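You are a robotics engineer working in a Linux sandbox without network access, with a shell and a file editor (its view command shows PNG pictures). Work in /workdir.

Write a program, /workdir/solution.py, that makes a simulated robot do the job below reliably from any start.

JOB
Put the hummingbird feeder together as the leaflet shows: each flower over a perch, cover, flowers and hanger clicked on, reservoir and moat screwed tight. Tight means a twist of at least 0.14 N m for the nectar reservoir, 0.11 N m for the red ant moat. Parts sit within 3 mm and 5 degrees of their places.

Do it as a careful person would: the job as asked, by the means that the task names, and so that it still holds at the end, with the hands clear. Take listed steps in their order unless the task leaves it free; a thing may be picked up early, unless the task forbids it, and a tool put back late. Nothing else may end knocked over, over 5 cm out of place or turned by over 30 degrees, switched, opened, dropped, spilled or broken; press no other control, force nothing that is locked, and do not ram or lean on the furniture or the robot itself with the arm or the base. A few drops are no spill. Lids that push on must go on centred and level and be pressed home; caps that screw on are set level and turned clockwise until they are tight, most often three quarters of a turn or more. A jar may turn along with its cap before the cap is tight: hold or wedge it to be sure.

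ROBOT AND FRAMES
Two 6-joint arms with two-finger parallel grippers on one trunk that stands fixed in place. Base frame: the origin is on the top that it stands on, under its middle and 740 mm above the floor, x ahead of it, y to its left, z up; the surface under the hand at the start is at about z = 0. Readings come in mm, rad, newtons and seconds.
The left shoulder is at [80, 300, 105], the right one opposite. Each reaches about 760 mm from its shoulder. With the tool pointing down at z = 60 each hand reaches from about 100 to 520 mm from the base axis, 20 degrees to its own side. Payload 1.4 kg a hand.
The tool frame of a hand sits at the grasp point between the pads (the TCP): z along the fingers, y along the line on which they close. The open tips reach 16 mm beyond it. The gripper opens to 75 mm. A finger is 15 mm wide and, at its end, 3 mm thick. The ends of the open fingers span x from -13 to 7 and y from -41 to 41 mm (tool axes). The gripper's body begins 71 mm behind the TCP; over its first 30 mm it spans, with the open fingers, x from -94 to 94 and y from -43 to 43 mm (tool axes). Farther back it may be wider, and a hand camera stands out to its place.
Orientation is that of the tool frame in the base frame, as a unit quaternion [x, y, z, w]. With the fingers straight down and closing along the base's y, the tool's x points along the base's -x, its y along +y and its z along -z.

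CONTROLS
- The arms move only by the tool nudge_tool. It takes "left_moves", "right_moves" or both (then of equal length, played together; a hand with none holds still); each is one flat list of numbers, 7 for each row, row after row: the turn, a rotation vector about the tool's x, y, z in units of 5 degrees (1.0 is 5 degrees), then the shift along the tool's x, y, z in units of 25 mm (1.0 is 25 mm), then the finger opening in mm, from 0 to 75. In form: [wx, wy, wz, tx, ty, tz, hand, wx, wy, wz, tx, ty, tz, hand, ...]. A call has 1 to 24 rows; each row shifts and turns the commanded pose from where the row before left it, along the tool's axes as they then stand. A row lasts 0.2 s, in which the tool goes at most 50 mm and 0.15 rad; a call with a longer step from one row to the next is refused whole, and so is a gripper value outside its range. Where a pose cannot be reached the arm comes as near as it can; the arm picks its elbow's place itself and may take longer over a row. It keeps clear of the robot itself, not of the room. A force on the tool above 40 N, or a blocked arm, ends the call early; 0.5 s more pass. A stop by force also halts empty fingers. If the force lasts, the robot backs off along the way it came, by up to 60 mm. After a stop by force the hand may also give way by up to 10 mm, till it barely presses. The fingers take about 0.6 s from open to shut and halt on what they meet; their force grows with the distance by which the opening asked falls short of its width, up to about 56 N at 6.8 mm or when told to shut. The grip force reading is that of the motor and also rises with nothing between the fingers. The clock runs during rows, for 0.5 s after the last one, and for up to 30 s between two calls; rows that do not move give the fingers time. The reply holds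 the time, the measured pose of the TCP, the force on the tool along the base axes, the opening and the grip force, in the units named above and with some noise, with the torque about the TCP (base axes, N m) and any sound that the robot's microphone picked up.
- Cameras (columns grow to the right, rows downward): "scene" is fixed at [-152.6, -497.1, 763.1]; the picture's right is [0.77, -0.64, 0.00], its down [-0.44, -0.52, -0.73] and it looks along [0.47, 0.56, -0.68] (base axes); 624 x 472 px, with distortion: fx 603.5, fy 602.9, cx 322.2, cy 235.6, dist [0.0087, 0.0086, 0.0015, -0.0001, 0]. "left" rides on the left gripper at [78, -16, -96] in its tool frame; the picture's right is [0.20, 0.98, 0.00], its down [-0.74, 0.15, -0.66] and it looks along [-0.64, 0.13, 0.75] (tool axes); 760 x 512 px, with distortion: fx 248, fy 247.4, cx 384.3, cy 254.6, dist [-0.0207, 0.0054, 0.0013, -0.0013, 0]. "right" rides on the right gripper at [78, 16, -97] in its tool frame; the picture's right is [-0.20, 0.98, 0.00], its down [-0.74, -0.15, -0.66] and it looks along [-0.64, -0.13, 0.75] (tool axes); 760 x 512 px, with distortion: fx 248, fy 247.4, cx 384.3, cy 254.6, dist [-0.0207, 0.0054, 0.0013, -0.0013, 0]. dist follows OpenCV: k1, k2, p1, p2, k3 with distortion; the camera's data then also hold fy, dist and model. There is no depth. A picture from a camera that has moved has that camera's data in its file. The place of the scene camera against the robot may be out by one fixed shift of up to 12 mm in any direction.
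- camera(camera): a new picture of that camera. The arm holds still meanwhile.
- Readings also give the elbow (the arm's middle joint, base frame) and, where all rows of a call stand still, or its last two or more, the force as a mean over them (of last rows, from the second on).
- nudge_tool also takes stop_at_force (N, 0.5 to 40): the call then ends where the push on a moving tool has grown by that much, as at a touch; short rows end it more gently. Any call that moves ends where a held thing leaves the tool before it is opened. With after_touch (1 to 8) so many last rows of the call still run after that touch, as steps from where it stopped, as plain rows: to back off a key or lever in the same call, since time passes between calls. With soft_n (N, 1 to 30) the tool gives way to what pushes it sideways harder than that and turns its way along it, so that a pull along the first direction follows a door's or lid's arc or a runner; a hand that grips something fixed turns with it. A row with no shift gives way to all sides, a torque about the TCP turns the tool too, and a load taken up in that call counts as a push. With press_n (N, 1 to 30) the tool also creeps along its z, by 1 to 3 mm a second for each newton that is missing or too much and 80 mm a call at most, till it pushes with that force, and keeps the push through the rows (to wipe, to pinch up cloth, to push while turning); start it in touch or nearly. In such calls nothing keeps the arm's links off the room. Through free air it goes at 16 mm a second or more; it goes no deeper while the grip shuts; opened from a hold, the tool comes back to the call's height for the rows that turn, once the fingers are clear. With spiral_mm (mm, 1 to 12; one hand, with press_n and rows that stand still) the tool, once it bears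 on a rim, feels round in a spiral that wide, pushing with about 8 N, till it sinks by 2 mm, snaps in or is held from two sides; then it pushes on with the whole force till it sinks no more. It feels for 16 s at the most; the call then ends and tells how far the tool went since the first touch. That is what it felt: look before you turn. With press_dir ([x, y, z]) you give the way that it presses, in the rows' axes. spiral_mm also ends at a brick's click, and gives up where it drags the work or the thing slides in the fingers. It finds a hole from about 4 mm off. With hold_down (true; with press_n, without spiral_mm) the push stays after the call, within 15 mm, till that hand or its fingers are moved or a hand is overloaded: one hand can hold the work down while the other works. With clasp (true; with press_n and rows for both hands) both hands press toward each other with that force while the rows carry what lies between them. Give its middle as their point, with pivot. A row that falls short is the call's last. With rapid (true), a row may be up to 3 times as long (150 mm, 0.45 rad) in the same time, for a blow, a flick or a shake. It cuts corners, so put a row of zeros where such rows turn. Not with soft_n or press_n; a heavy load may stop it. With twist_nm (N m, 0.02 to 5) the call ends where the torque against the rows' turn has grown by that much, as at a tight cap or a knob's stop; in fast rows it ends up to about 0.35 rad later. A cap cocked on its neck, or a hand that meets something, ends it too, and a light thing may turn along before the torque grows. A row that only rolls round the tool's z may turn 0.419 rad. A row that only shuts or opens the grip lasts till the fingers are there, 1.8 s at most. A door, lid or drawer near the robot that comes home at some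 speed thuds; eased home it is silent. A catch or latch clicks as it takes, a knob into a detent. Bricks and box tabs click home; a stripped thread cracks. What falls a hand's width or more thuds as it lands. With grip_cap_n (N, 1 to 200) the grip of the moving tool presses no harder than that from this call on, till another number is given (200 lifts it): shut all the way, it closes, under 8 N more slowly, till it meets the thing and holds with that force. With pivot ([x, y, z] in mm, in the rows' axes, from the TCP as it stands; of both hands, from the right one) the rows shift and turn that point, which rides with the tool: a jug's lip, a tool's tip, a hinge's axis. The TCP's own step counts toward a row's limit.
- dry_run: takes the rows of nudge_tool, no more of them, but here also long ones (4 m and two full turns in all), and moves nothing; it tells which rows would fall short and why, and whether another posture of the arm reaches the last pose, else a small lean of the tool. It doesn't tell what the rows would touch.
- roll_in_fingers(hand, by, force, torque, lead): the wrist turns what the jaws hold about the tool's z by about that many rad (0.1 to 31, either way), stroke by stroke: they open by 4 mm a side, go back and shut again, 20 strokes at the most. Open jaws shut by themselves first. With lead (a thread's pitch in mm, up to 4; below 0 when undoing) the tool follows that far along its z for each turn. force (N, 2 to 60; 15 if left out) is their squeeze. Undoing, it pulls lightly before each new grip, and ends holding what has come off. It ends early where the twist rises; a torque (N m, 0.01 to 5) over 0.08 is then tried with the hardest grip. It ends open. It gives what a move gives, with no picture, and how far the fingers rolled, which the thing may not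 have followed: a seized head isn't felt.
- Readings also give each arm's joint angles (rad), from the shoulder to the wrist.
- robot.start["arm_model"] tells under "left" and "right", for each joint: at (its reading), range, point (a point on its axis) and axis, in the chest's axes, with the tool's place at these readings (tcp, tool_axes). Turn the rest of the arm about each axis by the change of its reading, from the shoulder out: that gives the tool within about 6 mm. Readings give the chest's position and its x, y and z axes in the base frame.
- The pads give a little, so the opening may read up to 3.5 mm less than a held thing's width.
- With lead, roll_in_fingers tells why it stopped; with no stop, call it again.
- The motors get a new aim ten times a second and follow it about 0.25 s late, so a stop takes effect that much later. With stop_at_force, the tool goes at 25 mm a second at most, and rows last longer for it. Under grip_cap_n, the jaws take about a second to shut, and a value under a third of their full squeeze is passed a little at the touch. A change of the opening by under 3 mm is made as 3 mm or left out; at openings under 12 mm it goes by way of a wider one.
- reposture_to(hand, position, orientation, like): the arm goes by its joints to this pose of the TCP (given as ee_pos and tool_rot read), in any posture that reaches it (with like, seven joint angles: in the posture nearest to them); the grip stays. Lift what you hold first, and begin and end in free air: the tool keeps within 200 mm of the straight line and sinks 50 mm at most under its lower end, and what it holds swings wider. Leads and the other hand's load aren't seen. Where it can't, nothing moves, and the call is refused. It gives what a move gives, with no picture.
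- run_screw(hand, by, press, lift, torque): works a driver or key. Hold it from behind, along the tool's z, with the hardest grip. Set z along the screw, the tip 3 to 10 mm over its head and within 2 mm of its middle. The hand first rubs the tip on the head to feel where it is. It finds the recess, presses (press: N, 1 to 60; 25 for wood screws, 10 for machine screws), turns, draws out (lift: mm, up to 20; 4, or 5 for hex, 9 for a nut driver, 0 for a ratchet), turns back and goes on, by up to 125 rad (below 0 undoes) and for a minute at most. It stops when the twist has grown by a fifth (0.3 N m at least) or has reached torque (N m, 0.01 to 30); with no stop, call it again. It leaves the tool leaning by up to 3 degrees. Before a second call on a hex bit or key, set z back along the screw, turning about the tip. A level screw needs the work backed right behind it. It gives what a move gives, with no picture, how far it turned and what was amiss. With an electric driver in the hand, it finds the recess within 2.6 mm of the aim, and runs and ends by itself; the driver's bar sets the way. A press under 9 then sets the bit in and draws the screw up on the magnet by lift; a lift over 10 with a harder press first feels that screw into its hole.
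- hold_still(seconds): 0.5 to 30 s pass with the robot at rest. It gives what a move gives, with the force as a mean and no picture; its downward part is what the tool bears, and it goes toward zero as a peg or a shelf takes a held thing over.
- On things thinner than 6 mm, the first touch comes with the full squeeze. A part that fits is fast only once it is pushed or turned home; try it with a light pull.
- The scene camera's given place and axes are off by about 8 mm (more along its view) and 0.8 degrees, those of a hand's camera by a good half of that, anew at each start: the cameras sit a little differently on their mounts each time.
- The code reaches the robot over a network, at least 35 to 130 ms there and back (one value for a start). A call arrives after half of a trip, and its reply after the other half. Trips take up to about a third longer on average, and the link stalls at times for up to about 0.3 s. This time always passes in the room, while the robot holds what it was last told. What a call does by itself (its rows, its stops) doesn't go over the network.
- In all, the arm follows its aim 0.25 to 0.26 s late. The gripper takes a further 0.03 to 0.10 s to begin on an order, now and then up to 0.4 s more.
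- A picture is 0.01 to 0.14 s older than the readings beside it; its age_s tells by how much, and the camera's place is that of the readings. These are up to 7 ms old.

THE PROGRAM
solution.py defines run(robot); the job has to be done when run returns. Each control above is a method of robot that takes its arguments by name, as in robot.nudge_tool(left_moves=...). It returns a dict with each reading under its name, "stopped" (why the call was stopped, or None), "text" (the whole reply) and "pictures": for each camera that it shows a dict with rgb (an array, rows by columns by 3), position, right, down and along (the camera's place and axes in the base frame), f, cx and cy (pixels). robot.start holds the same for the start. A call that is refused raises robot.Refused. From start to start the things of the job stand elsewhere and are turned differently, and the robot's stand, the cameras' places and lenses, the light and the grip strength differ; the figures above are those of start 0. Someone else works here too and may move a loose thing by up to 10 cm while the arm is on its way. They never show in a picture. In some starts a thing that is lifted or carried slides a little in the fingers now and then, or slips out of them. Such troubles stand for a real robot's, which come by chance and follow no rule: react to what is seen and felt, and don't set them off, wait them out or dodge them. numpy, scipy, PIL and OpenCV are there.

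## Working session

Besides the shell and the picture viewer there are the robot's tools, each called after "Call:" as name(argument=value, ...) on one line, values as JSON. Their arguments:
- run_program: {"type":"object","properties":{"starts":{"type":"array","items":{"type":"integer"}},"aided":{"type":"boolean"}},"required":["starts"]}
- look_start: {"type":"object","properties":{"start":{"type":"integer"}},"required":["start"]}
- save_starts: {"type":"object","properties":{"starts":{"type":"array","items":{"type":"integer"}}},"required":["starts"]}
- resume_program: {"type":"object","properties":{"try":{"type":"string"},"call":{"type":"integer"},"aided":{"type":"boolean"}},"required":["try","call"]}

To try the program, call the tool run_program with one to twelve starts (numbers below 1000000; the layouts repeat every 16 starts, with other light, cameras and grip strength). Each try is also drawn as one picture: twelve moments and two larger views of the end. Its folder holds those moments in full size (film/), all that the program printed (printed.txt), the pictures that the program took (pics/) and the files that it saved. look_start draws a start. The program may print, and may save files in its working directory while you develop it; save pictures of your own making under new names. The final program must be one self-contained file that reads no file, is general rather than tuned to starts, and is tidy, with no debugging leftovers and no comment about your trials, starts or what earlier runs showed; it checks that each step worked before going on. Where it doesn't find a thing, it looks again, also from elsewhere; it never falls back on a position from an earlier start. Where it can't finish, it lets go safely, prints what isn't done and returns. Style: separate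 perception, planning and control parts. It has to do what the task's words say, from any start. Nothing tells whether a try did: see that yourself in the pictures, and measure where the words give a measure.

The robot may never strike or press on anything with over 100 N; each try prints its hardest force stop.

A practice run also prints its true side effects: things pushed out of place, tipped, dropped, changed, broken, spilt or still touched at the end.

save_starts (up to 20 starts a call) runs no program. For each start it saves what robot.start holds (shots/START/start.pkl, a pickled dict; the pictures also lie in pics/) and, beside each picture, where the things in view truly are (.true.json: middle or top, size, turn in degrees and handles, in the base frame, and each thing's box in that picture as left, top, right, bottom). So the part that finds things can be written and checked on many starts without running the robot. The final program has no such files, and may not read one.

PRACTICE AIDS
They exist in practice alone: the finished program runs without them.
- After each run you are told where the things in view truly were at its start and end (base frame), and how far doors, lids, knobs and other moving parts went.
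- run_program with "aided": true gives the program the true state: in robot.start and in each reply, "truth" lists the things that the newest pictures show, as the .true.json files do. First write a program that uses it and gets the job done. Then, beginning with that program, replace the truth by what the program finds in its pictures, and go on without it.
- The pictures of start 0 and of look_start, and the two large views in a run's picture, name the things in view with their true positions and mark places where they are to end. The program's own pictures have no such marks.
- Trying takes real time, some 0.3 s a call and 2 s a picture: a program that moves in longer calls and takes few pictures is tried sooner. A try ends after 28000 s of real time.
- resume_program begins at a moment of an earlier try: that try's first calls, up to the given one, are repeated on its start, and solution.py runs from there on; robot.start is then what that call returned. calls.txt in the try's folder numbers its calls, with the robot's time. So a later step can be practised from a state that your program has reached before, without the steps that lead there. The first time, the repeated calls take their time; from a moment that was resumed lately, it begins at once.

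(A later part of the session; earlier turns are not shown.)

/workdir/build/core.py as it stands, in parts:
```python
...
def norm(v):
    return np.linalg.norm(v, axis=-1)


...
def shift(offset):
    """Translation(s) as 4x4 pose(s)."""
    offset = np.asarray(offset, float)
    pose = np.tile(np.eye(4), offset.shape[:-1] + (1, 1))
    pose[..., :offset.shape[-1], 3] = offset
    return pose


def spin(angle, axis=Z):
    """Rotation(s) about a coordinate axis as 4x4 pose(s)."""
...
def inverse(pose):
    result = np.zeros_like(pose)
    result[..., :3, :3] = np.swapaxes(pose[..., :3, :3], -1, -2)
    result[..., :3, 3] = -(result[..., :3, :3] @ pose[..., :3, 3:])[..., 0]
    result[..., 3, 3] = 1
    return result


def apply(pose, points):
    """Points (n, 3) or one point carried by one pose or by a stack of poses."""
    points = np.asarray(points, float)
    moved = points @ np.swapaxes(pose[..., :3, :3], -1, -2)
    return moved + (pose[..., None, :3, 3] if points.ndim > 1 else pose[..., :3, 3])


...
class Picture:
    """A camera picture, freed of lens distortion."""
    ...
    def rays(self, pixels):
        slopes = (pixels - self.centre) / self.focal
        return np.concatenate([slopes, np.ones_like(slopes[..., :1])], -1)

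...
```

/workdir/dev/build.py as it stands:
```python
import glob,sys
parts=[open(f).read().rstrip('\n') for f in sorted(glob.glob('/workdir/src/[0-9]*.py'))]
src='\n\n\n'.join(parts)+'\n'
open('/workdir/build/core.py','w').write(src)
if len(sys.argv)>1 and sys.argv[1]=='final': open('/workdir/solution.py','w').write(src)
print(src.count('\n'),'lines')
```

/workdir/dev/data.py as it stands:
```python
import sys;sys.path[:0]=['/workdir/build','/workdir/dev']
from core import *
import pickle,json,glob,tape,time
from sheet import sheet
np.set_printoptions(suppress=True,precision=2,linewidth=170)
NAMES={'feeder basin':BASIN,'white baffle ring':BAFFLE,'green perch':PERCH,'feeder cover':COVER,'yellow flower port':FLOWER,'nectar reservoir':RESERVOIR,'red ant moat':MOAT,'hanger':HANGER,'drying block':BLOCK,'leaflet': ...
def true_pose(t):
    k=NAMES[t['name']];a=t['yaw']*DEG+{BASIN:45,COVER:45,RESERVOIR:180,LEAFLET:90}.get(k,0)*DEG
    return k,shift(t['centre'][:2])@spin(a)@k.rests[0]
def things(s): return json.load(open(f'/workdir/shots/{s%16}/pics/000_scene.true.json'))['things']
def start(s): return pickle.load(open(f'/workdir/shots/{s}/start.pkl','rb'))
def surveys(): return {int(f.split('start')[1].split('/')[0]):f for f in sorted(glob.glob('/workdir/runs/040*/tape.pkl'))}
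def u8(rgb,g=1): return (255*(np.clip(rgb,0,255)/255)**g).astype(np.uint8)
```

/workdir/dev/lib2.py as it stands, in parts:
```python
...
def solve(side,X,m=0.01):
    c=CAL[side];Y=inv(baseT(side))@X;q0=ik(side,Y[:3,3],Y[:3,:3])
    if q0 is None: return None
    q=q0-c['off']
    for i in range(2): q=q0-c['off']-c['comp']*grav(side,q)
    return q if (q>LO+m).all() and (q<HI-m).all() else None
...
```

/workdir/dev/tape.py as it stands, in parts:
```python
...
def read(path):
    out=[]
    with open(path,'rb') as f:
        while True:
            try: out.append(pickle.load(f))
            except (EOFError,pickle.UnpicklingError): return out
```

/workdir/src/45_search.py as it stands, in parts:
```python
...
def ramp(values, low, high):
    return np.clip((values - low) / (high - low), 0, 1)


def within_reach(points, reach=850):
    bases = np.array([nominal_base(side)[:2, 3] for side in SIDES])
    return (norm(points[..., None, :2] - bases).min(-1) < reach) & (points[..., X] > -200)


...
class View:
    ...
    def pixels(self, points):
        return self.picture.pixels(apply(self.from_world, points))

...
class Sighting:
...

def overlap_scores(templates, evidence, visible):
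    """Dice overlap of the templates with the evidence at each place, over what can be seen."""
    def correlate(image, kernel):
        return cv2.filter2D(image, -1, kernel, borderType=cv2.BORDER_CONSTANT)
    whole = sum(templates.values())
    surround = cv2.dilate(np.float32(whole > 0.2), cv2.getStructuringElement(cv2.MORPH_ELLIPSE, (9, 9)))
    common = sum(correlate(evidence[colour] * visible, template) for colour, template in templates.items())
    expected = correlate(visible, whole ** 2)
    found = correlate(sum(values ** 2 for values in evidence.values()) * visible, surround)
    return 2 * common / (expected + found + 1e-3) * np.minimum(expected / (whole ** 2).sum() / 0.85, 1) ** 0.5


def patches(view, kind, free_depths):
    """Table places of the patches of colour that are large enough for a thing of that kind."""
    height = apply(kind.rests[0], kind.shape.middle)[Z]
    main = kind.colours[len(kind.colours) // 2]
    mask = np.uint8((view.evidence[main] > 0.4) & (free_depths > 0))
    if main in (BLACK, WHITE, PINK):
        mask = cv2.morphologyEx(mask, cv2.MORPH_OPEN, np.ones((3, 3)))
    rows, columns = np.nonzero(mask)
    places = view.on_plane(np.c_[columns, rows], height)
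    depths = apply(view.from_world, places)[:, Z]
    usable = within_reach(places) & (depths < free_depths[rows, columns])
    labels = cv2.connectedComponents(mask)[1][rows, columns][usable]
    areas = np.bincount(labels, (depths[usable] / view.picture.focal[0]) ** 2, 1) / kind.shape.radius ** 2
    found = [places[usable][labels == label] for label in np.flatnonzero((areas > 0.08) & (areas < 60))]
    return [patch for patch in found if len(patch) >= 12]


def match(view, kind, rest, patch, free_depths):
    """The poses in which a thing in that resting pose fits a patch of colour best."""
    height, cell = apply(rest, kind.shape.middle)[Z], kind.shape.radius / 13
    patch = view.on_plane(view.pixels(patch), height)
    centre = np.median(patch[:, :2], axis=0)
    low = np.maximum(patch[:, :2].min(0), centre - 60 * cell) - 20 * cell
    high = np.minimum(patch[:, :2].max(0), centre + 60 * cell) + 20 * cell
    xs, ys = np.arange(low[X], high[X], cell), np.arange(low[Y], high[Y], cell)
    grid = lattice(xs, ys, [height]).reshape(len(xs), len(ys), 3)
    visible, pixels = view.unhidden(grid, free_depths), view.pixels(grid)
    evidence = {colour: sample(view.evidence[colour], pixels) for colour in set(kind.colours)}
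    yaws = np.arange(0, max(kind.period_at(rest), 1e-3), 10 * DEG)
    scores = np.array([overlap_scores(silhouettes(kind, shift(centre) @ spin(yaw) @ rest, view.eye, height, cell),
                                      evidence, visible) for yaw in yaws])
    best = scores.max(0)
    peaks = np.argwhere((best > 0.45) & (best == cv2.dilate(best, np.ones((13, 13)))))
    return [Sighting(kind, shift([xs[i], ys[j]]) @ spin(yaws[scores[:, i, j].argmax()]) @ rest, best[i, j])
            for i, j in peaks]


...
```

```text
3 0.4+4.5s lea 1.60/35 moa 0.99/14 flo 0.98/18 flo 0.98/20 flo 0.98/19 per 0.94/16 per 0.93/17 han!! 0.91/1224/53° dry!! 0.91/945/30° dry!! 0.90/1368 per 0.89/29 flo 0.88/24 per 0.88/35 dry!! 0.87/1133 han!! 0.87/858/-137° moa!! 0.85/462 han!! 0.83/1177/83° han!! 0.83/1268/63° han!! 0.82/436/-167° res 0.81/15 dry!! 0.81/1229/-20° dry!! 0.81/1583 han!! 0.81/833/-167° dry!! 0.81/1521 han!! 0.81/332/-127° moa!! 0.80/467 dry!! 0.79/919 dry!! 0.79/1079 dry!! 0.79/1248/-20° dry!! 0.78/1057 dry!! 0.78/1145 han!! 0.78/676/-137° dry!! 0.77/1122/-20° dry!! 0.77/1470/30° han!! 0.77/433/153° dry!! 0.77/1306 dry!! 0.77/1018 dry!! 0.76/1283/-20° dry!! 0.76/1208/-20° han!! 0.76/873/-167° han!! 0.75/350/-147° han!! 0.75/709/43° han!! 0.75/417/-147° han!! 0.75/858 han!! 0.74/450/73° han!! 0.74/690/173° dry!! 0.74/1558 dry!! 0.74/1542 dry 0.74/21 han!! 0.74/902/-127° han!! 0.74/446 han!! 0.73/784/133° han!! 0.72/827/43° han!! 0.72/800/63° han!! 0.72/805/43° han!! 0.72/361/-117° han!! 0.72/872/73° han!! 0.72/419/-97° han!! 0.72/393/23° han!! 0.71/716/-127° han!! 0.71/880/-157° han!! 0.71/755/53° han!! 0.71/408/53° han!! 0.71/391/53° han!! 0.71/775/-137° han!! 0.71/315/163° han!! 0.70/718/43° han!! 0.70/679/-137° dry!! 0.70/1485/-20° dry!! 0.70/1416/-20° dry!! 0.70/1312/-20°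 dry!! 0.70/1354/-20° dry!! 0.70/1437/-20° han!! 0.70/740/53° han!! 0.69/855/-137° han!! 0.69/837/13° han!! 0.69/513/-97° han!! 0.69/764/63° han!! 0.69/536/33° han!! 0.68/501/63° han!! 0.68/471/-127° han!! 0.68/497/-37° han!! 0.68/823/83° han!! 0.68/683/23° han!! 0.67/662/23° han!! 0.67/105/173° han!! 0.67/489/-127° han!! 0.67/635/63° han!! 0.66/662/43° han!! 0.66/108/173° han!! 0.66/540/83° han!! 0.66/501/33° han!! 0.66/388/-177° han!! 0.65/619/63° han!! 0.65/100/-17° han!! 0.65/556/43° han!! 0.64/281/133° han!! 0.64/696/-137° han!! 0.63/294/-137° han!! 0.63/842/83° han!! 0.63/663/-177° han!! 0.60/785/23° res!! 0.60/1498/146° han!! 0.60/487/83° han!! 0.59/526/-27° han!! 0.59/520/-167° han!! 0.59/358/173° han!! 0.57/302/33° han!! 0.56/102/-127° han!! 0.52/125/53° han!! 0.46/459/163°
4 0.4+2.5s lea 4.36/9 cov 0.99/10/-14° flo 0.98/12 cov!! 0.97/330/-14° per 0.95/13 per 0.93/14 baf 0.91/11 dry!! 0.88/1067 res 0.88/11/-176° han 0.87/12 flo 0.84/14 dry!! 0.82/1103/-20° per 0.82/11 dry!! 0.82/1358/-40° dry!! 0.80/1040/-20° dry!! 0.80/1436 dry!! 0.79/1300/-20° dry!! 0.79/1293 dry!! 0.78/1383 dry!! 0.76/1234/-20° dry!! 0.75/1372 per 0.74/11 han!! 0.73/684/85° han!! 0.71/639/85° han!! 0.71/732/-75° han!! 0.70/691/-85° han!! 0.70/577/115° han!! 0.70/676/-75° han!! 0.70/497/65° han 0.70/46/-115° han!! 0.69/220/-75° han!! 0.69/711/105° han!! 0.69/511/-15° han!! 0.68/678/105° han!! 0.68/648/85° han!! 0.68/636/-95° han!! 0.67/656/-85° moa 0.67/13 han!! 0.67/715/95° han!! 0.67/614/55° han!! 0.67/605/95° han!! 0.67/537/-125° han 0.66/52/-55° han!! 0.66/677/-145° han!! 0.66/229/95° han!! 0.66/637/85° han!! 0.66/526/165° han!! 0.66/671/85° han!! 0.65/692/-145° han!! 0.65/671/-85° han!! 0.65/655/-85° han!! 0.64/611/125° han!! 0.64/688/85° han!! 0.64/698/-45° han!! 0.63/350/-35° han!! 0.63/705/-145°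 han!! 0.62/593/-85° han!! 0.62/592/35° han!! 0.62/602/-85° han!! 0.62/619/55° han!! 0.61/584/85° han!! 0.61/574/35° han!! 0.60/563/35° han!! 0.60/291/-105° han!! 0.59/260/-105° han!! 0.58/376/-155° han!! 0.58/600/105° han!! 0.52/342/-85° han!! 0.51/181/-145° han!! 0.51/182/-35° han!! 0.48/159/95° han!! 0.47/570/115° han!! 0.46/452
5 0.4+4.3s lea 5.04/5 flo 0.98/3 flo 0.98/2 flo 0.97/3 flo 0.96/3 cov!! 0.92/510/-18° baf 0.91/3 per 0.90/5 per 0.89/5 moa 0.88/3 han 0.86/6 han!! 0.86/874/-168° dry!! 0.81/1011/-40° dry!! 0.81/1410 dry!! 0.80/1356 dry!! 0.77/1115/-20° han!! 0.77/503/-138° dry!! 0.77/1056 moa!! 0.76/876 han!! 0.76/878/112° han!! 0.76/378/-108° dry!! 0.76/1322/20° dry!! 0.74/1092 dry!! 0.74/1153 dry!! 0.74/1215 dry!! 0.74/1277 dry!! 0.74/1340 dry!! 0.74/1173/-20° dry!! 0.74/1236/-20° dry!! 0.74/1011 dry!! 0.74/1032 han!! 0.74/681/-88° han 0.73/36/-128° han!! 0.73/520/142° dry!! 0.73/1327/20° han!! 0.72/1036/-98° han!! 0.72/948/-168° han!! 0.71/730/102° han!! 0.71/176/-168° han!! 0.71/297/-88° han!! 0.71/766/-98° dry!! 0.71/1294 han!! 0.71/465/-78° han!! 0.71/836/-108° dry!! 0.70/1243 han!! 0.70/763/-68° han!! 0.69/967/172° han!! 0.69/835/62° han!! 0.69/797/112° han!! 0.69/689/102° han!! 0.69/708/-138° han!! 0.69/760/102° han!! 0.69/817/-98° dry!! 0.68/1117 dry!! 0.68/1161 dry!! 0.68/1102 dry!! 0.68/1181 dry!! 0.68/1123 dry!! 0.68/1171 dry!! 0.68/1097 dry!! 0.68/1147 dry!! 0.68/1087 dry!! 0.68/1175 dry!! 0.68/1116 dry!! 0.68/1166 dry!! 0.68/1113 dry!! 0.68/1169 han!! 0.68/999/-88° han!! 0.68/197/-118° han!! 0.67/751/-78° han!! 0.66/954/-48° han!! 0.66/721/-108° han!! 0.66/773/-178° han!! 0.66/566/42° han!! 0.66/728/-138° han!! 0.66/837/-98° han!! 0.66/861/72° han!! 0.66/545/-118° han!! 0.66/574/122° han!! 0.65/301/-138° han!! 0.65/738/-68° han 0.65/38/-78° han!!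 0.65/719/-128° han!! 0.65/755/112° han!! 0.64/594/-88° han!! 0.64/647/32° han!! 0.63/405/-98° han!! 0.63/805/42° han!! 0.63/971/92° han!! 0.62/719/-108° han!! 0.62/273/22° han!! 0.62/1179/92° han!! 0.61/678/122° han!! 0.61/706/122° han!! 0.61/665/112° han!! 0.61/788/82° han!! 0.61/431/102° han!! 0.61/718/72° han!! 0.61/803/52° han!! 0.61/704/82° han!! 0.61/538/52° han!! 0.60/758/-128° han!! 0.60/623/-78° han!! 0.60/695/62° han!! 0.60/457/142° han!! 0.59/832/42° han!! 0.59/691/-88° han!! 0.59/675/62° han!! 0.58/433/-118° han!! 0.58/1209/132° han!! 0.58/1212/-128° han!! 0.57/432/-58° han!! 0.57/714/-88° han!! 0.57/687 han!! 0.56/689 han!! 0.55/390/32° han!! 0.55/712/-88° han!! 0.55/714/-88° han!! 0.55/711/-88° han!! 0.55/680/22° han!! 0.54/688/-168° han!! 0.53/424/-98° han!! 0.52/436/-118° han!! 0.52/695 baf!! 0.52/362 res!! 0.51/791/-65° han!! 0.51/745/-88° han!! 0.51/748/-88° han!! 0.51/747/-88° han!! 0.51/751/-88° han!! 0.51/1148/-178° han!! 0.51/756/52° han!! 0.51/720
6 0.4+3.9s lea 4.70/36 cov 1.00/35/-37° moa 0.99/45 flo 0.98/35 flo 0.97/37 flo 0.97/35 han 0.89/35 res 0.89/41 per 0.88/37 per 0.87/34 per 0.86/36 baf!! 0.84/1233 baf!! 0.83/1100 moa!! 0.83/419 moa!! 0.81/377 dry!! 0.81/1038 han!! 0.81/653/81° han!! 0.80/390/71° han!! 0.79/765/-99° dry!! 0.79/1424 dry!! 0.79/1469 baf!! 0.79/1213 baf!! 0.79/1264 han!! 0.78/620/81° dry!! 0.77/1233 baf!! 0.77/1254 moa!! 0.77/423 baf!! 0.77/1186 baf!! 0.77/1156 baf!! 0.77/1130 baf!! 0.76/1236 dry!! 0.76/1090 dry!! 0.76/1267 baf 0.76/32 dry!! 0.76/1400 han 0.75/21/-79° han!! 0.75/686/71° dry!! 0.75/1320/30° dry!! 0.75/1109 dry!! 0.75/1171 dry!! 0.75/1037/20° dry!! 0.75/1160 han!! 0.75/286/-99° dry!! 0.74/1040 dry!! 0.74/1337/-20° dry!! 0.74/1061 dry!! 0.74/1453 dry!! 0.74/1439 han!! 0.74/724/-69° han!! 0.73/746/-69° dry!! 0.73/1343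 baf!! 0.72/1179 baf!! 0.72/1205 han!! 0.72/669 han!! 0.72/716/-159° han!! 0.71/720/111° han!! 0.71/428/-89° han!! 0.71/276/-59° han!! 0.71/276/111° han!! 0.70/729/-69° han!! 0.70/679/-109° han!! 0.70/393/-79° han!! 0.70/407/101° han!! 0.70/678/-79° han!! 0.70/692/91° dry!! 0.70/1230 han!! 0.70/271/91° han!! 0.70/739/81° han!! 0.70/695/51° han!! 0.70/681/81° han!! 0.70/709 han!! 0.69/549/-159° dry!! 0.69/1283 han!! 0.69/284/-149° han!! 0.69/635/-89° han!! 0.68/755/-119° han!! 0.68/742/-139° han 0.68/22/-119° han!! 0.68/279/-99° han!! 0.68/791/111° han!! 0.68/565/111° dry!! 0.68/1162 han!! 0.68/262/-89° dry!! 0.68/1213 dry!! 0.68/1186 dry!! 0.68/1126 dry!! 0.68/1158 dry!! 0.68/1108 dry!! 0.68/1164 dry!! 0.68/1116 dry!! 0.68/1154 dry!! 0.68/1114 han!! 0.68/828/71° han!! 0.68/699/71° han!! 0.68/728/-149° han!! 0.67/732/-129° han!! 0.67/737/81° dry!! 0.67/1418 dry!! 0.67/1413/40° han!! 0.67/771/81° han!! 0.67/656/81° han!! 0.67/652/-169° han!! 0.67/587/-89° han!! 0.67/483/41° han!! 0.66/609/-49° han!! 0.66/762/71° per!! 0.66/620/-80° han!! 0.66/750/81° han!! 0.66/849/-99° han!! 0.66/581/111° han!! 0.66/756/-149° han!! 0.65/931/51° han!! 0.65/519/-99° han!! 0.65/814/81° han!! 0.65/558/51° han!! 0.65/718/-59° han!! 0.65/668/31° han!! 0.65/538/-109° han!! 0.64/321/51° han!! 0.64/914/61° baf!! 0.64/637 han!! 0.64/738/-59° han!! 0.64/617/-129° han!! 0.64/783/71° per!! 0.64/662/140° han!! 0.64/851/81° han!! 0.63/892/-149° han!! 0.63/715/81° han!! 0.63/517/-169° han!! 0.63/909/31° han!! 0.63/617/61° han!! 0.63/804/91° han!! 0.63/920 han!! 0.63/737 han!! 0.62/679/101° han!! 0.62/875/81° han!! 0.62/832/-99° han!! 0.62/726 han!! 0.61/693/101° han!! 0.61/586/111° han!! 0.61/801/91° han!! 0.61/908/31° han!! 0.61/528/61° han!! 0.61/826/-109° han!! 0.61/653/-129° han!! 0.61/623/41° han!!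 0.60/602/51° han!! 0.60/801/-149° han!! 0.60/650/71° han!! 0.59/238/111° han!! 0.59/941/41° han!! 0.59/702/-129° han!! 0.59/688/-129° han!! 0.59/644/21° han!! 0.59/640/-59° han!! 0.59/887/21° per!! 0.58/662/-110° han!! 0.58/692/101° han!! 0.56/299/31° han!! 0.55/1040/-69° han!! 0.55/855/-149° han!! 0.55/828/-149° han!! 0.55/1008/81° han!! 0.55/814/-149° han!! 0.55/842/-169° han!! 0.55/840/-149° han!! 0.55/832/-169° han!! 0.55/854/-169° han!! 0.54/864/-159° baf!! 0.52/579 han!! 0.47/70/31°
< truncated lines 9-10 >
...han!! 0.77/749/-105° dry!! 0.77/903 dry!! 0.76/591 han!! 0.76/732/125° han!! 0.75/1077/55° dry!! 0.74/866 han!! 0.74/544/175° han!! 0.74/723/-25° han!! 0.74/757/-135° han!! 0.74/900/35° han!! 0.74/709/-45° han!! 0.73/1125/45° dry!! 0.73/1075 han!! 0.73/817/-45° han!! 0.73/727/-55° han!! 0.72/676/85° han!! 0.72/1104/115° han!! 0.72/700/165° han!! 0.71/507/65° han!! 0.71/718/85° han!! 0.71/635/65° han!! 0.71/1086/-125° han!! 0.71/1093/-75° flo 0.71/19 han!! 0.71/487 han!! 0.71/916/-85° dry!! 0.71/1009 han!! 0.70/716/165° han!! 0.70/690/25° han!! 0.70/497/-135° han!! 0.70/601/-105° han!! 0.70/924/125° han!! 0.69/452/75° han!! 0.69/518/125° han!! 0.69/949/-135° han!! 0.69/481/115° han!! 0.69/825/-95° han!! 0.69/687/55° han!! 0.69/754/125° han!! 0.68/728/75° han!! 0.68/945/-45° han!! 0.68/461/135° han!! 0.68/684/-55° han!! 0.68/955/65° han!! 0.68/796/-135° han!! 0.67/424/65° han!! 0.67/939/-135° han!! 0.67/588/135° per 0.67/13 han!! 0.67/1045/55° han!! 0.67/761 han!! 0.67/863/-95° han!! 0.67/421/115° han!! 0.67/737/-75° han!! 0.66/441/135° han!! 0.66/562/85° han!! 0.66/757/-115° han!! 0.66/850/105° han!! 0.66/737/15° han!! 0.65/688/125° han!! 0.65/570/25° han!! 0.65/748/-55° han!! 0.65/454/-45° han!! 0.65/1025/-65° han!! 0.65/711/-45° han!! 0.65/934/-95° han!! 0.65/922/115°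 han!! 0.64/817/115° han!! 0.64/368/-45° han!! 0.64/832/-145° han!! 0.64/1040/-135° han!! 0.64/407/85° han!! 0.64/396/-35° han!! 0.63/781/-125° han!! 0.63/811/-115° han!! 0.63/738/-55° han!! 0.63/411/65° han!! 0.63/565/-135° han!! 0.63/661/-125° han!! 0.62/731/-45° han!! 0.62/854/135° han!! 0.62/396/-15° han!! 0.62/430/35° han!! 0.62/679/155° han!! 0.62/398/115° han!! 0.61/754/75° han!! 0.61/345/-85° han!! 0.61/1002/25° han!! 0.60/816/75° han!! 0.60/685/155° han!! 0.60/852/85° han!! 0.60/587/-125° han!! 0.60/876/75° han!! 0.60/769/-95° han!! 0.60/568/55° han!! 0.60/691/-15° han!! 0.59/385/-105° han!! 0.59/364/155° han!! 0.59/599/85° han!! 0.58/682/35° han!! 0.58/659/-135° han!! 0.58/707/-155° han!! 0.57/646/95° han!! 0.57/673/-125° han!! 0.57/610/175° han!! 0.57/1016/-55° han!! 0.56/713/-145° han!! 0.55/628/-115° han!! 0.55/640/55° han!! 0.55/629/55° han!! 0.55/646/-115° han!! 0.54/308 han!! 0.54/679/-125° han!! 0.54/653/45° han!! 0.54/639/35° han!! 0.53/732/45° han!! 0.51/681/125° han!! 0.50/670/75° han!! 0.49/645/115° han!! 0.46/655/65°
9 0.4+1.6s lea 5.13/25 cov 1.00/18/-13° flo 0.98/13 flo 0.97/20 flo 0.96/18 bas 0.96/12 per 0.90/10 per 0.87/22 baf 0.86/27 per 0.86/13 dry!! 0.85/1111/-13° han!! 0.82/484/-104° han!! 0.80/1058/-34° dry!! 0.80/1385 han!! 0.80/490/126° dry!! 0.78/1146 dry!! 0.77/1176/-23° han!! 0.76/924/136° dry!! 0.76/1068/-33° han!! 0.76/905/-54° han!! 0.76/606/96° han!! 0.75/493/-124° baf!! 0.75/801 dry!! 0.75/1352/-13° dry!! 0.75/1242 dry!! 0.74/1106 han!! 0.74/881/146° dry!! 0.74/1269/-23° dry!! 0.74/1086 han!! 0.74/573/156° han!! 0.74/592/-154° han!! 0.73/981 han!! 0.73/556/96° han!! 0.73/755/-74° han!! 0.73/725/146° han!! 0.72/785/126° han!! 0.72/571/-94° han!! 0.72/451/126° han!! 0.71/1026/-64° han!! 0.71/984/-54° han!! 0.71/541/96° han!! 0.70/579/-84°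 han!! 0.69/588/136° han!! 0.69/732/-74° han!! 0.69/594/146° dry!! 0.69/1163/-23° dry!! 0.69/1272/-23° dry!! 0.69/1214/-23° dry!! 0.69/1182/-23° han!! 0.69/710/116° han!! 0.68/615/-64° han!! 0.67/751/126° han!! 0.67/600/136° han!! 0.67/521/-124° han!! 0.66/514/-104° han!! 0.66/571/146° han!! 0.66/714/-64° per 0.65/18/89° han!! 0.65/561/-84° han!! 0.65/664/116° han!! 0.65/546/-104° han!! 0.65/520/136° han!! 0.65/757/126° han!! 0.64/618/-34° han!! 0.64/666/-84° han!! 0.64/628/66° han!! 0.64/569/-124° han!! 0.63/714/76° han!! 0.63/650/126° han!! 0.63/715/-64° baf!! 0.63/439 han!! 0.63/505/-84° han 0.62/32/146° han!! 0.61/535/-94° baf!! 0.58/727 han!! 0.58/574/56° han 0.55/18/-14° baf!! 0.51/244 han!! 0.50/885/126° baf!! 0.49/458 han!! 0.48/850/36°
10 0.3+3.8s lea 3.23/27 moa 0.98/25 dry 0.98/25 flo 0.98/22 flo 0.97/24 cov 0.97/24 bas 0.96/26 flo 0.96/24 per 0.94/20 per 0.93/22 han 0.91/24 per 0.91/22 per 0.90/25 baf!! 0.87/1219 baf!! 0.83/1255 baf!! 0.82/1382 baf!! 0.81/1237 baf!! 0.80/1353 han!! 0.80/656/98° baf!! 0.78/1280 han!! 0.78/494/38° baf!! 0.78/1358 baf!! 0.77/1331 han!! 0.77/543/68° han!! 0.77/631/-112° han!! 0.76/282/48° han!! 0.76/629/-122° han!! 0.75/778/-92° han!! 0.75/684/68° han!! 0.75/345/98° han!! 0.74/672/-152° res!! 0.74/1013/143° han!! 0.74/854/118° han!! 0.74/744/-92° han!! 0.73/341/48° han!! 0.73/529/-132° han!! 0.73/614/78° han!! 0.73/476/28° dry!! 0.73/598 han!! 0.73/655/18° han!! 0.73/784/-162° baf!! 0.73/1304 han!! 0.72/342/78° han!! 0.72/810/78° res!! 0.72/972/-47° han 0.71/50/78° han!! 0.71/651/-72° han!! 0.71/842/-62° han!! 0.71/272/38° han!! 0.71/624/-62° han!! 0.71/502/58° han!! 0.71/446/18° han!! 0.70/734/-92° han!! 0.70/439 han!! 0.70/592/28° han!! 0.70/322/28° han!! 0.70/742/-162° han!! 0.69/532/-162° han!! 0.69/822/108° han!! 0.69/763/-112°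 han!! 0.69/581/138° han!! 0.69/797/-62° han!! 0.68/806/148° han!! 0.68/738/-112° han!! 0.68/430/88° han!! 0.67/686/128° han!! 0.67/62/-52° han!! 0.67/715/38° han!! 0.67/474/-162° han!! 0.67/781/48° han!! 0.66/387/-72° han!! 0.66/466/-152° han!! 0.66/514/-122° han!! 0.66/716/58° han!! 0.66/576/38° han!! 0.65/472/88° han!! 0.65/519/-112° han!! 0.65/798/-112° han!! 0.65/509/-142° han!! 0.65/830/-22° han!! 0.64/519/-152° han!! 0.64/423/-152° han!! 0.64/539/168° han!! 0.64/558/78° han!! 0.63/499/68° han!! 0.63/465/-142° han!! 0.63/532/-92° han!! 0.63/863/98° han!! 0.62/826/-72° han!! 0.62/490/-142° han!! 0.62/854/88° han!! 0.61/325/-72° han!! 0.61/429/68° han!! 0.61/856 res!! 0.60/802/-167° han!! 0.59/469/-142° han!! 0.59/351/-112° han!! 0.58/939/-172° han!! 0.58/914/138° han!! 0.57/928/-42° han!! 0.57/446/38° han!! 0.57/925/138° han!! 0.57/887/128° dry!! 0.56/695 han!! 0.55/821/-72° han!! 0.55/815/-82° han!! 0.55/836/128° han!! 0.55/821/-72° han!! 0.55/823/-72° han!! 0.55/759/-92° han!! 0.54/893/-62° han!! 0.53/275/-102° han!! 0.50/791/-12° han 0.48/32/38°
11 0.4+2.3s lea!! 3.87/62 moa 0.99/46 flo 0.97/42 dry 0.97/56 flo 0.96/50 flo!! 0.94/70 per 0.91/39 per 0.89/57 han!! 0.87/1001/-130° baf!! 0.86/644 per!! 0.86/80 baf!! 0.86/383 baf!! 0.86/77 baf!! 0.84/1031 han!! 0.84/954/40° per 0.84/47 baf!! 0.83/1168 baf!! 0.83/880 han!! 0.83/1369/-100° baf!! 0.82/907 han!! 0.82/1442/-90° dry!! 0.82/1029 dry!! 0.82/1414/-35° dry!! 0.81/1509/-35° han!! 0.81/369/50° baf!! 0.80/1122 han!! 0.80/1431 han!! 0.80/918/100° baf!! 0.80/1204 han!! 0.80/1125/50° han!! 0.80/1027/-120° baf!! 0.79/987 baf!! 0.79/1040 baf!! 0.79/983 dry!! 0.79/1253/-25° han!! 0.79/956/80° moa!! 0.79/567 baf!! 0.79/1075 baf!! 0.78/1054 baf!! 0.78/1095 baf!! 0.78/1039 han!! 0.78/873/40° baf!! 0.78/1157 baf!! 0.78/1178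 baf!! 0.78/1136 dry!! 0.78/1098/-15° han!! 0.77/976/40° baf!! 0.77/906 dry!! 0.77/1447/-35° han!! 0.77/899/50° dry!! 0.77/1338/-35° han!! 0.77/1064/40° han!! 0.77/937/50° han!! 0.77/517/20° baf!! 0.77/962 baf!! 0.77/932 dry!! 0.77/1099/35° han!! 0.77/1015/40° han!! 0.77/1314/-110° dry!! 0.77/1384/35° dry!! 0.76/1304/-35° dry!! 0.76/1221/-35° baf!! 0.76/887 baf!! 0.76/877 dry!! 0.76/1150/-35° han!! 0.76/770 han!! 0.76/925 dry!! 0.76/1029 han!! 0.76/983/-110° han!! 0.75/875/50° han!! 0.75/532/70° baf!! 0.75/639 han!! 0.75/796/-110° han!! 0.74/346 han!! 0.74/542/-150° han!! 0.73/329/-100° han!! 0.73/976/20° han!! 0.73/887/50° han!! 0.73/474/-170° han!! 0.72/828/40° baf!! 0.72/929 baf!! 0.72/932 res 0.72/38/179° han!! 0.71/533/20° han!! 0.71/1073/60° han!! 0.71/841/30° han!! 0.71/936 han!! 0.71/937/-80° han!! 0.71/787/30° han!! 0.71/511/-110° han!! 0.70/812/40° han!! 0.70/333/140° dry!! 0.70/1229/35° han!! 0.70/753/30° han!! 0.69/903/50° han!! 0.68/944/-110° han!! 0.68/952/50° han!! 0.65/348/100° han!! 0.59/151/110° han!! 0.59/305/-130° moa!! 0.57/195 han!! 0.56/1123/20° han!! 0.56/1129/-100° han!! 0.56/1098/-110° han!! 0.56/1083 han!! 0.54/827/50° han!! 0.52/227/160° dry!! 0.46/1068/-45°
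12 0.4+1.7s lea 4.97/14 dry 0.96/18 cov!! 0.95/294/13° flo 0.94/18 han 0.94/18 moa 0.94/18 flo 0.93/20 per 0.92/15 flo 0.90/20 per 0.88/18 flo 0.87/20 per 0.85/18 han!! 0.80/794/-177° dry!! 0.79/652/26° han!! 0.78/748/-177° han!! 0.77/813 han!! 0.76/616/-127° han!! 0.75/615/113° baf 0.75/16 han!! 0.75/716/163° han 0.70/28/53° han!! 0.70/185/23° han!! 0.70/667/53° han!! 0.69/577/83° han!! 0.69/215/113° han 0.69/42/153° dry!! 0.69/558/16° han!! 0.68/636/-167° han!! 0.67/181/-167° per 0.67/18 han!! 0.67/655/63° han!! 0.63/637/-157° han!! 0.55/217/143° res 0.54/15/-175° per 0.51/51/-180° han!! 0.49/633/-47° han!! 0.47/669/-37° han!! 0.47/491/-167° baf!! 0.47/426
13 0.3+4.9s lea 3.20/57 cov 0.97/60 flo 0.97/43 flo 0.96/42 flo 0.96/46 per 0.91/53 per 0.91/50 per 0.91/49 cov!! 0.90/314/25° per 0.89/46 han 0.88/52 dry!! 0.88/1283 han!! 0.86/758/105° han!! 0.86/971/-45° han!! 0.84/695/-35° dry!! 0.83/1269 dry!! 0.80/816 dry!! 0.80/949/-20° han!! 0.80/647/-15° han!! 0.80/775/85° dry!! 0.79/1144/-20° dry!! 0.78/1265 res!! 0.78/1075/136° han!! 0.78/521/-45° dry!! 0.77/972/-20° han 0.77/47/-95° dry!! 0.77/1184 dry!! 0.76/1274/-30° han!! 0.76/733/-45° dry!! 0.76/1110 han!! 0.75/459/135° res!! 0.75/1175/136° dry!! 0.75/1071/-20° han!! 0.74/631/125° han!! 0.74/603/95° han!! 0.74/554/-45° han!! 0.73/609/135° han!! 0.73/658/-55° han!! 0.73/470/-95° han!! 0.72/934/145° baf 0.71/46 han!! 0.71/807/155° res!! 0.71/919/-74° han!! 0.71/432/-15° han!! 0.71/512/75° han!! 0.70/532/-55° han!! 0.70/546/-15° han!! 0.70/490/-105° han!! 0.70/501/-105° res!! 0.69/1350/136° han!! 0.69/88/-45° han!! 0.69/511/-85° han!! 0.69/537/125° dry!! 0.69/877 han!! 0.69/397/-55° han!! 0.68/570/145° han!! 0.68/544/75° han!! 0.68/577/115° han!! 0.68/589/145° han!! 0.68/427/155° han!! 0.68/402/145° han!! 0.67/726 han!!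 0.67/559/115° han!! 0.67/862/145° han!! 0.66/428/105° han!! 0.66/958/135° han!! 0.66/561/115° han!! 0.66/477/105° han!! 0.66/659/-25° han!! 0.66/588/-175° han!! 0.65/524/145° han!! 0.65/494/-95° han!! 0.65/634/-25° han!! 0.65/402/145° han!! 0.64/651/-55° han!! 0.64/433/85° han!! 0.64/898/-45° han!! 0.63/419/155° res!! 0.63/710/-94° han!! 0.63/636/125° han!! 0.63/515/75° han!! 0.63/586/45° han!! 0.63/408/-35° han!! 0.63/448/175° han!! 0.63/187/165° han!! 0.63/519/155° han!! 0.63/510/-35° han!! 0.63/433/115° han!! 0.62/476/-45° han!! 0.62/456/175° han!! 0.62/562/-105° han!! 0.62/625/-95° han!! 0.61/669/-15° han!! 0.60/903 han!! 0.60/489/135° han!! 0.60/211 han!! 0.60/421/-25° han!! 0.59/598/-65° han!! 0.59/392/-145° han!! 0.58/560/75° han!! 0.58/126/135° han!! 0.57/586/-25° han!! 0.57/563/125° han!! 0.57/535 dry!! 0.57/708 han!! 0.56/797/25° han!! 0.56/323/-75° han!! 0.56/431/65° han!! 0.56/247/-155° han!! 0.55/684/-25° han!! 0.55/811/-115° han!! 0.55/554/-15° han!! 0.54/458/125° han!! 0.52/227/85° han!! 0.51/78/-145° han!! 0.51/617/115° han!! 0.49/641/65° han!! 0.49/289/15° han!! 0.48/262/105° han!! 0.48/697/65° han!! 0.47/269/125°
14 0.4+1.7s lea 4.95/28 cov 0.99/18/27° moa 0.98/36 dry 0.96/27 per 0.95/15 bas 0.95/23 flo 0.91/35 per 0.81/20 per 0.78/28 han!! 0.71/497/53° han!! 0.70/590/73° han!! 0.70/496/-117° han!! 0.69/180/-167° han!! 0.69/370/43° han!! 0.68/635/-137° dry!! 0.68/614 han!! 0.67/340/-147° han!! 0.67/398/-77° han!! 0.63/657 han!! 0.63/607/83° han!! 0.62/565/-167° han!! 0.62/608/-137° han!! 0.61/574/-27° han!! 0.60/328/-177° han!! 0.60/757/-177° han!! 0.57/375/153° baf!! 0.57/829 han!! 0.55/703 han!! 0.54/354/-67° han!! 0.53/285/-167° baf!! 0.52/770 baf!! 0.52/350 han!! 0.49/370/-77° baf!! 0.47/399
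15 0.3+3.1s lea 4.30/37 moa 0.98/20 cov 0.98/23/31° flo 0.97/27 flo 0.96/17 bas 0.96/15 baf 0.90/26 han 0.87/19 per 0.87/19 dry!! 0.82/1084 dry!! 0.80/1279/-30° han 0.80/59/-126° han!! 0.80/560/-96° dry!! 0.80/1309/-20° han!! 0.79/539/-96° han!! 0.79/825/-86° dry!! 0.79/1225 dry!! 0.78/1051 han!! 0.78/503/-76° han!! 0.77/608/-76° han!! 0.77/118 han!! 0.77/604/-96° han!! 0.76/753/-76° dry!! 0.76/1310 han!! 0.76/772/-136° dry!! 0.75/1149/-20° han!! 0.75/739/44° dry!! 0.75/1058 han!! 0.75/743/74° han!! 0.74/623/64° han!! 0.74/570/14° han!! 0.74/615/14° han!! 0.73/772/-86° han!! 0.73/769/-166° han!! 0.72/768/54° han!! 0.72/789/174° han!! 0.72/756/-126° han!! 0.72/543 han!! 0.72/530/-96° han!! 0.71/759/-136° han!! 0.71/677/34° han!! 0.71/629/-26° han!! 0.71/790/174° han!! 0.71/608/-106° han!! 0.70/775/54° han 0.70/48/-76° han!! 0.70/121/74° han!! 0.70/363/-106° han!! 0.70/320/84° han!! 0.70/320/84° dry!! 0.69/1144/-20° dry!! 0.69/1170/-20° dry!! 0.69/1205/-20° han!! 0.69/511/44° han!! 0.68/328/84° han!! 0.68/610/-106° han!! 0.68/544/44° han!! 0.67/617/44° han!! 0.67/501/74° han!! 0.66/720 han!! 0.66/661/-156° han!! 0.66/327/-96° han!! 0.66/141/54° han!! 0.65/502/14° han!! 0.65/775/-96° han!! 0.65/615/-76° han!! 0.64/768/164° han!! 0.64/628 han!! 0.64/619/-66° han!! 0.64/658/-146° han!! 0.64/616/-66° han!! 0.63/657/144° han!! 0.63/607/-156° han!! 0.62/630/-136° han!! 0.62/717/-136° han!! 0.62/523/-96° han!! 0.61/518/-96° han!! 0.61/731/54° han!! 0.61/496/14° han!! 0.61/396/64° han!! 0.61/645/174° han!! 0.60/468/64° han!! 0.59/333/-146° han!! 0.58/766/-26° han!! 0.57/135/84° han!! 0.57/361/-116° han!! 0.57/173/-126° han!! 0.57/144/-66° han!! 0.54/573/-116° han!! 0.54/636/-26° han!! 0.54/102/-166° dry!! 0.50/744/30° han!! 0.49/84/114° han!! 0.48/745/14° han!! 0.47/261/114°/workdir/build/core.py:743: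 RuntimeWarning: invalid value encountered in sqrt
  return 2 * common / (expected + found + 1e-3) * np.minimum(expected / (whole ** 2).sum() / 0.85, 1) ** 0.5
```

View /tmp/s.png

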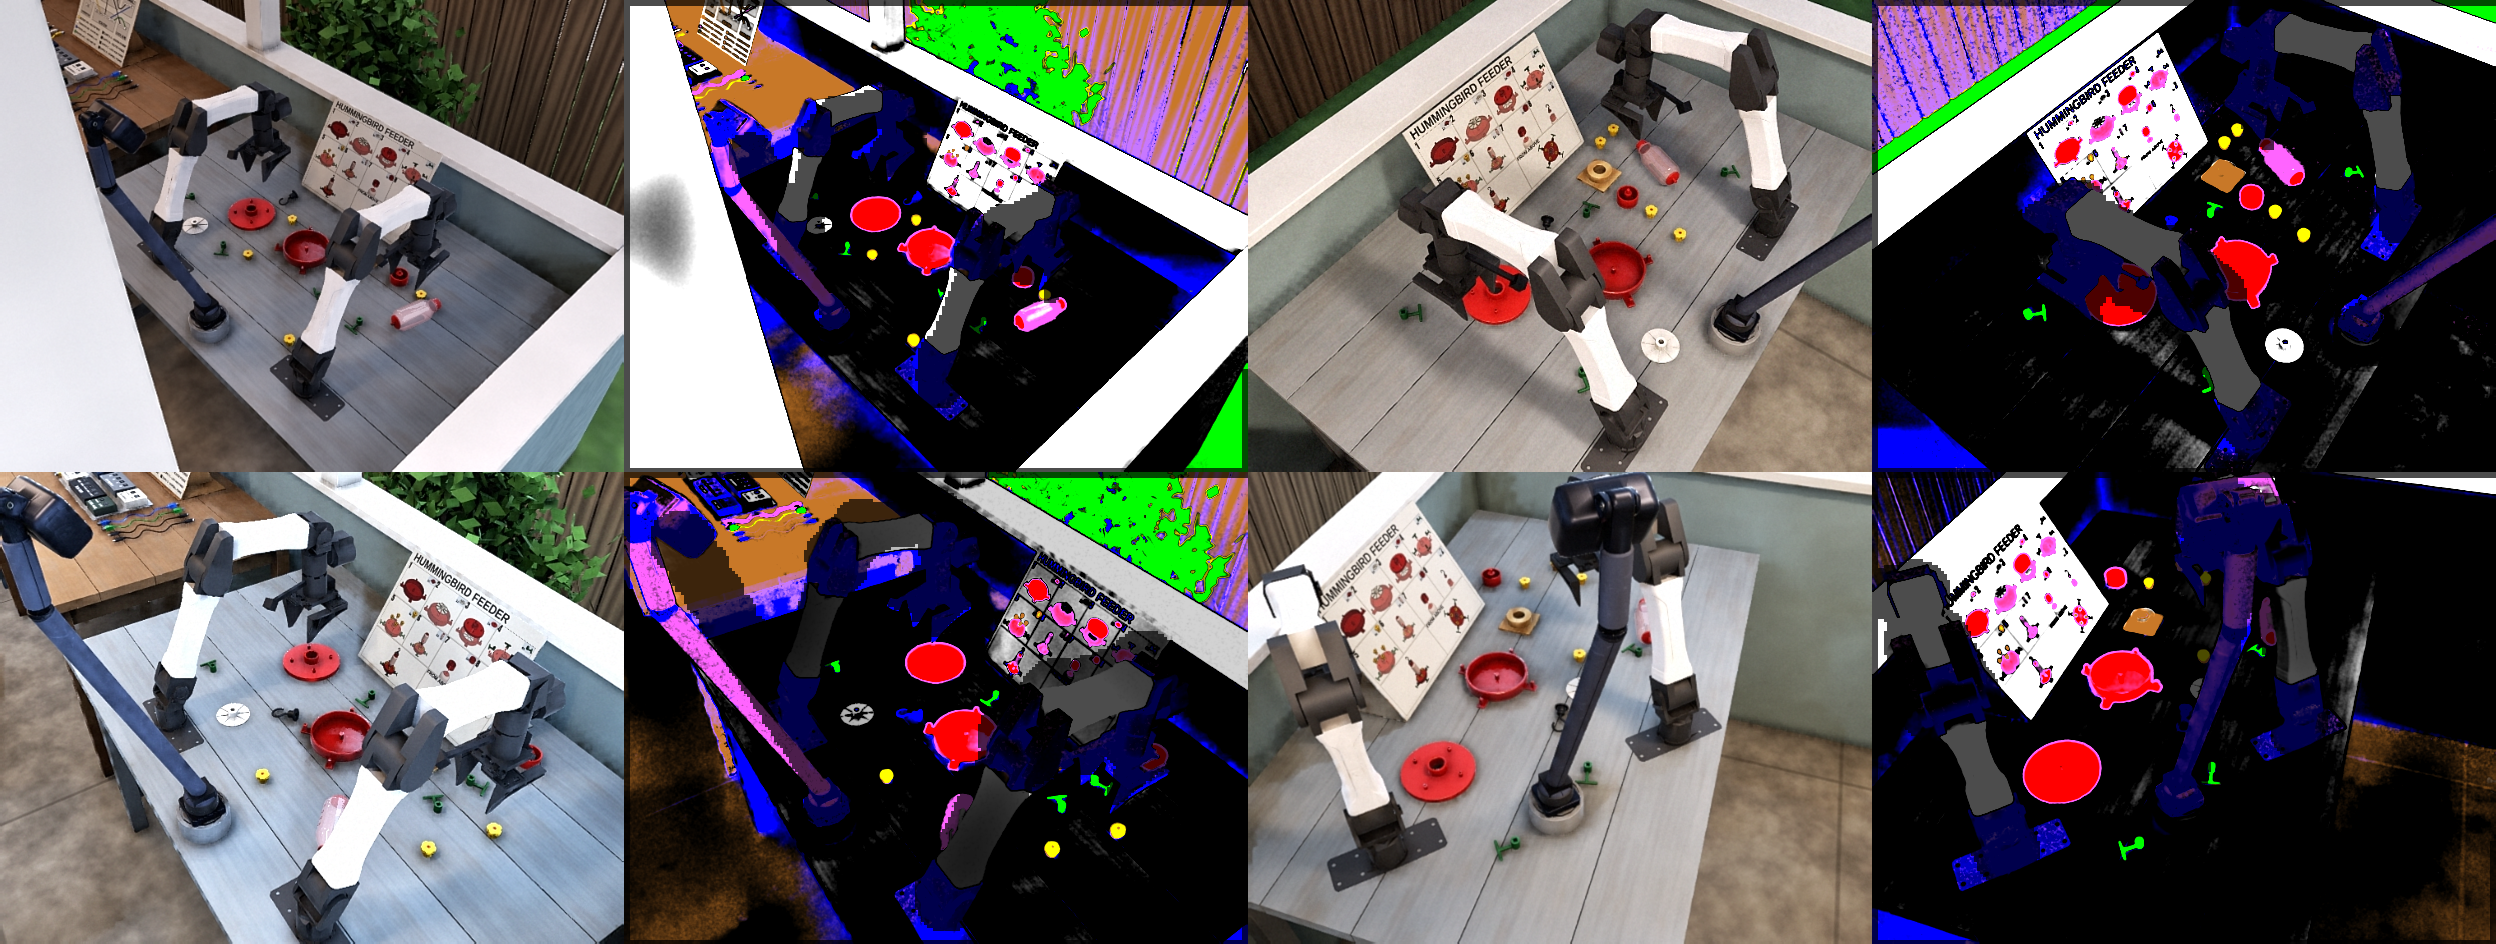

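```bash
cd /workdir && export OMP_NUM_THREADS=1 && python3 - <<'E'
s=open('src/45_search.py').read()
old=s[s.index('def overlap_scores'):s.index('def patches')]
new='''def overlap_scores(templates, evidence, visible):
    """How well the templates match the evidence at each place: 1 if fully, with a clear surround."""
    def correlate(image, kernel):
        return cv2.filter2D(image, -1, kernel, borderType=cv2.BORDER_CONSTANT).clip(0)
    whole = sum(templates.values())
    near, wide = (cv2.dilate(np.float32(whole > 0.2), cv2.getStructuringElement(cv2.MORPH_ELLIPSE, (size, size)))
                  for size in (3, 9))
    coloured = sum(evidence.values()) * visible
    common = sum(correlate(evidence[colour] * visible, template) for colour, template in templates.items())
    expected, found = correlate(visible, whole ** 2), correlate(coloured ** 2, near)
    clutter = correlate(coloured + 0.4 * (1 - visible), wide - near) / (wide - near).sum()
    return 2 * common / (expected + found + 1e-3) * np.sqrt(ramp(expected / (whole ** 2).sum(), 0, 0.85)) - clutter


'''
s=s.replace(old,new)
s=s.replace("    return [Sighting(kind, shift([xs[i], ys[j]]) @ spin(yaws[scores[:, i, j].argmax()]) @ rest, best[i, j])\n            for i, j in peaks]",
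"    return [Sighting(kind, shift([xs[i], ys[j]]) @ spin(yaws[scores[:, i, j].argmax()]) @ rest, best[i, j])\n            for i, j in peaks if within_reach(grid[i, j])]")
s=s.replace("def within_reach(points, reach=850):","def within_reach(points, reach=800):")
open('src/45_search.py','w').write(s)
E
cat > /tmp/pole.py <<'E'
import sys;sys.path.insert(0,'/workdir/dev')
from data import *
# pixels: (start, foot of pole, joint, head centre)
obs={1:[(209,312),(106,186),(122,138)],7:[(1738-1248,318),None,None],13:[(202,800-472),(40,608-472),(60,530-472)],14:[(1556-1248,790-472),(1612-1248,632-472),(1600-1248,515-472)]}
for k in range(3):
    A=np.zeros((3,3));b=np.zeros(3)
    for s,o in obs.items():
        if o[k] is None: continue
        pic=Picture('scene',start(s)['pictures']['scene']);C=pic.stated_pose
        off=pic.pixels(apply(inverse(C),np.array([0,0,55.])))-o[0]
        r=C[:3,:3]@pic.rays(np.array(o[k],float)+off);r/=norm(r);M=np.eye(3)-np.outer(r,r);A+=M;b+=M@C[:3,3]
    print(np.linalg.solve(A,b))
E
python3 dev/build.py; python3 /tmp/pole.py
```

```text
825 lines
[-0.  0. 55.]
[-164.8     6.81  546.93]
[-114.44   -8.62  649.08]
```

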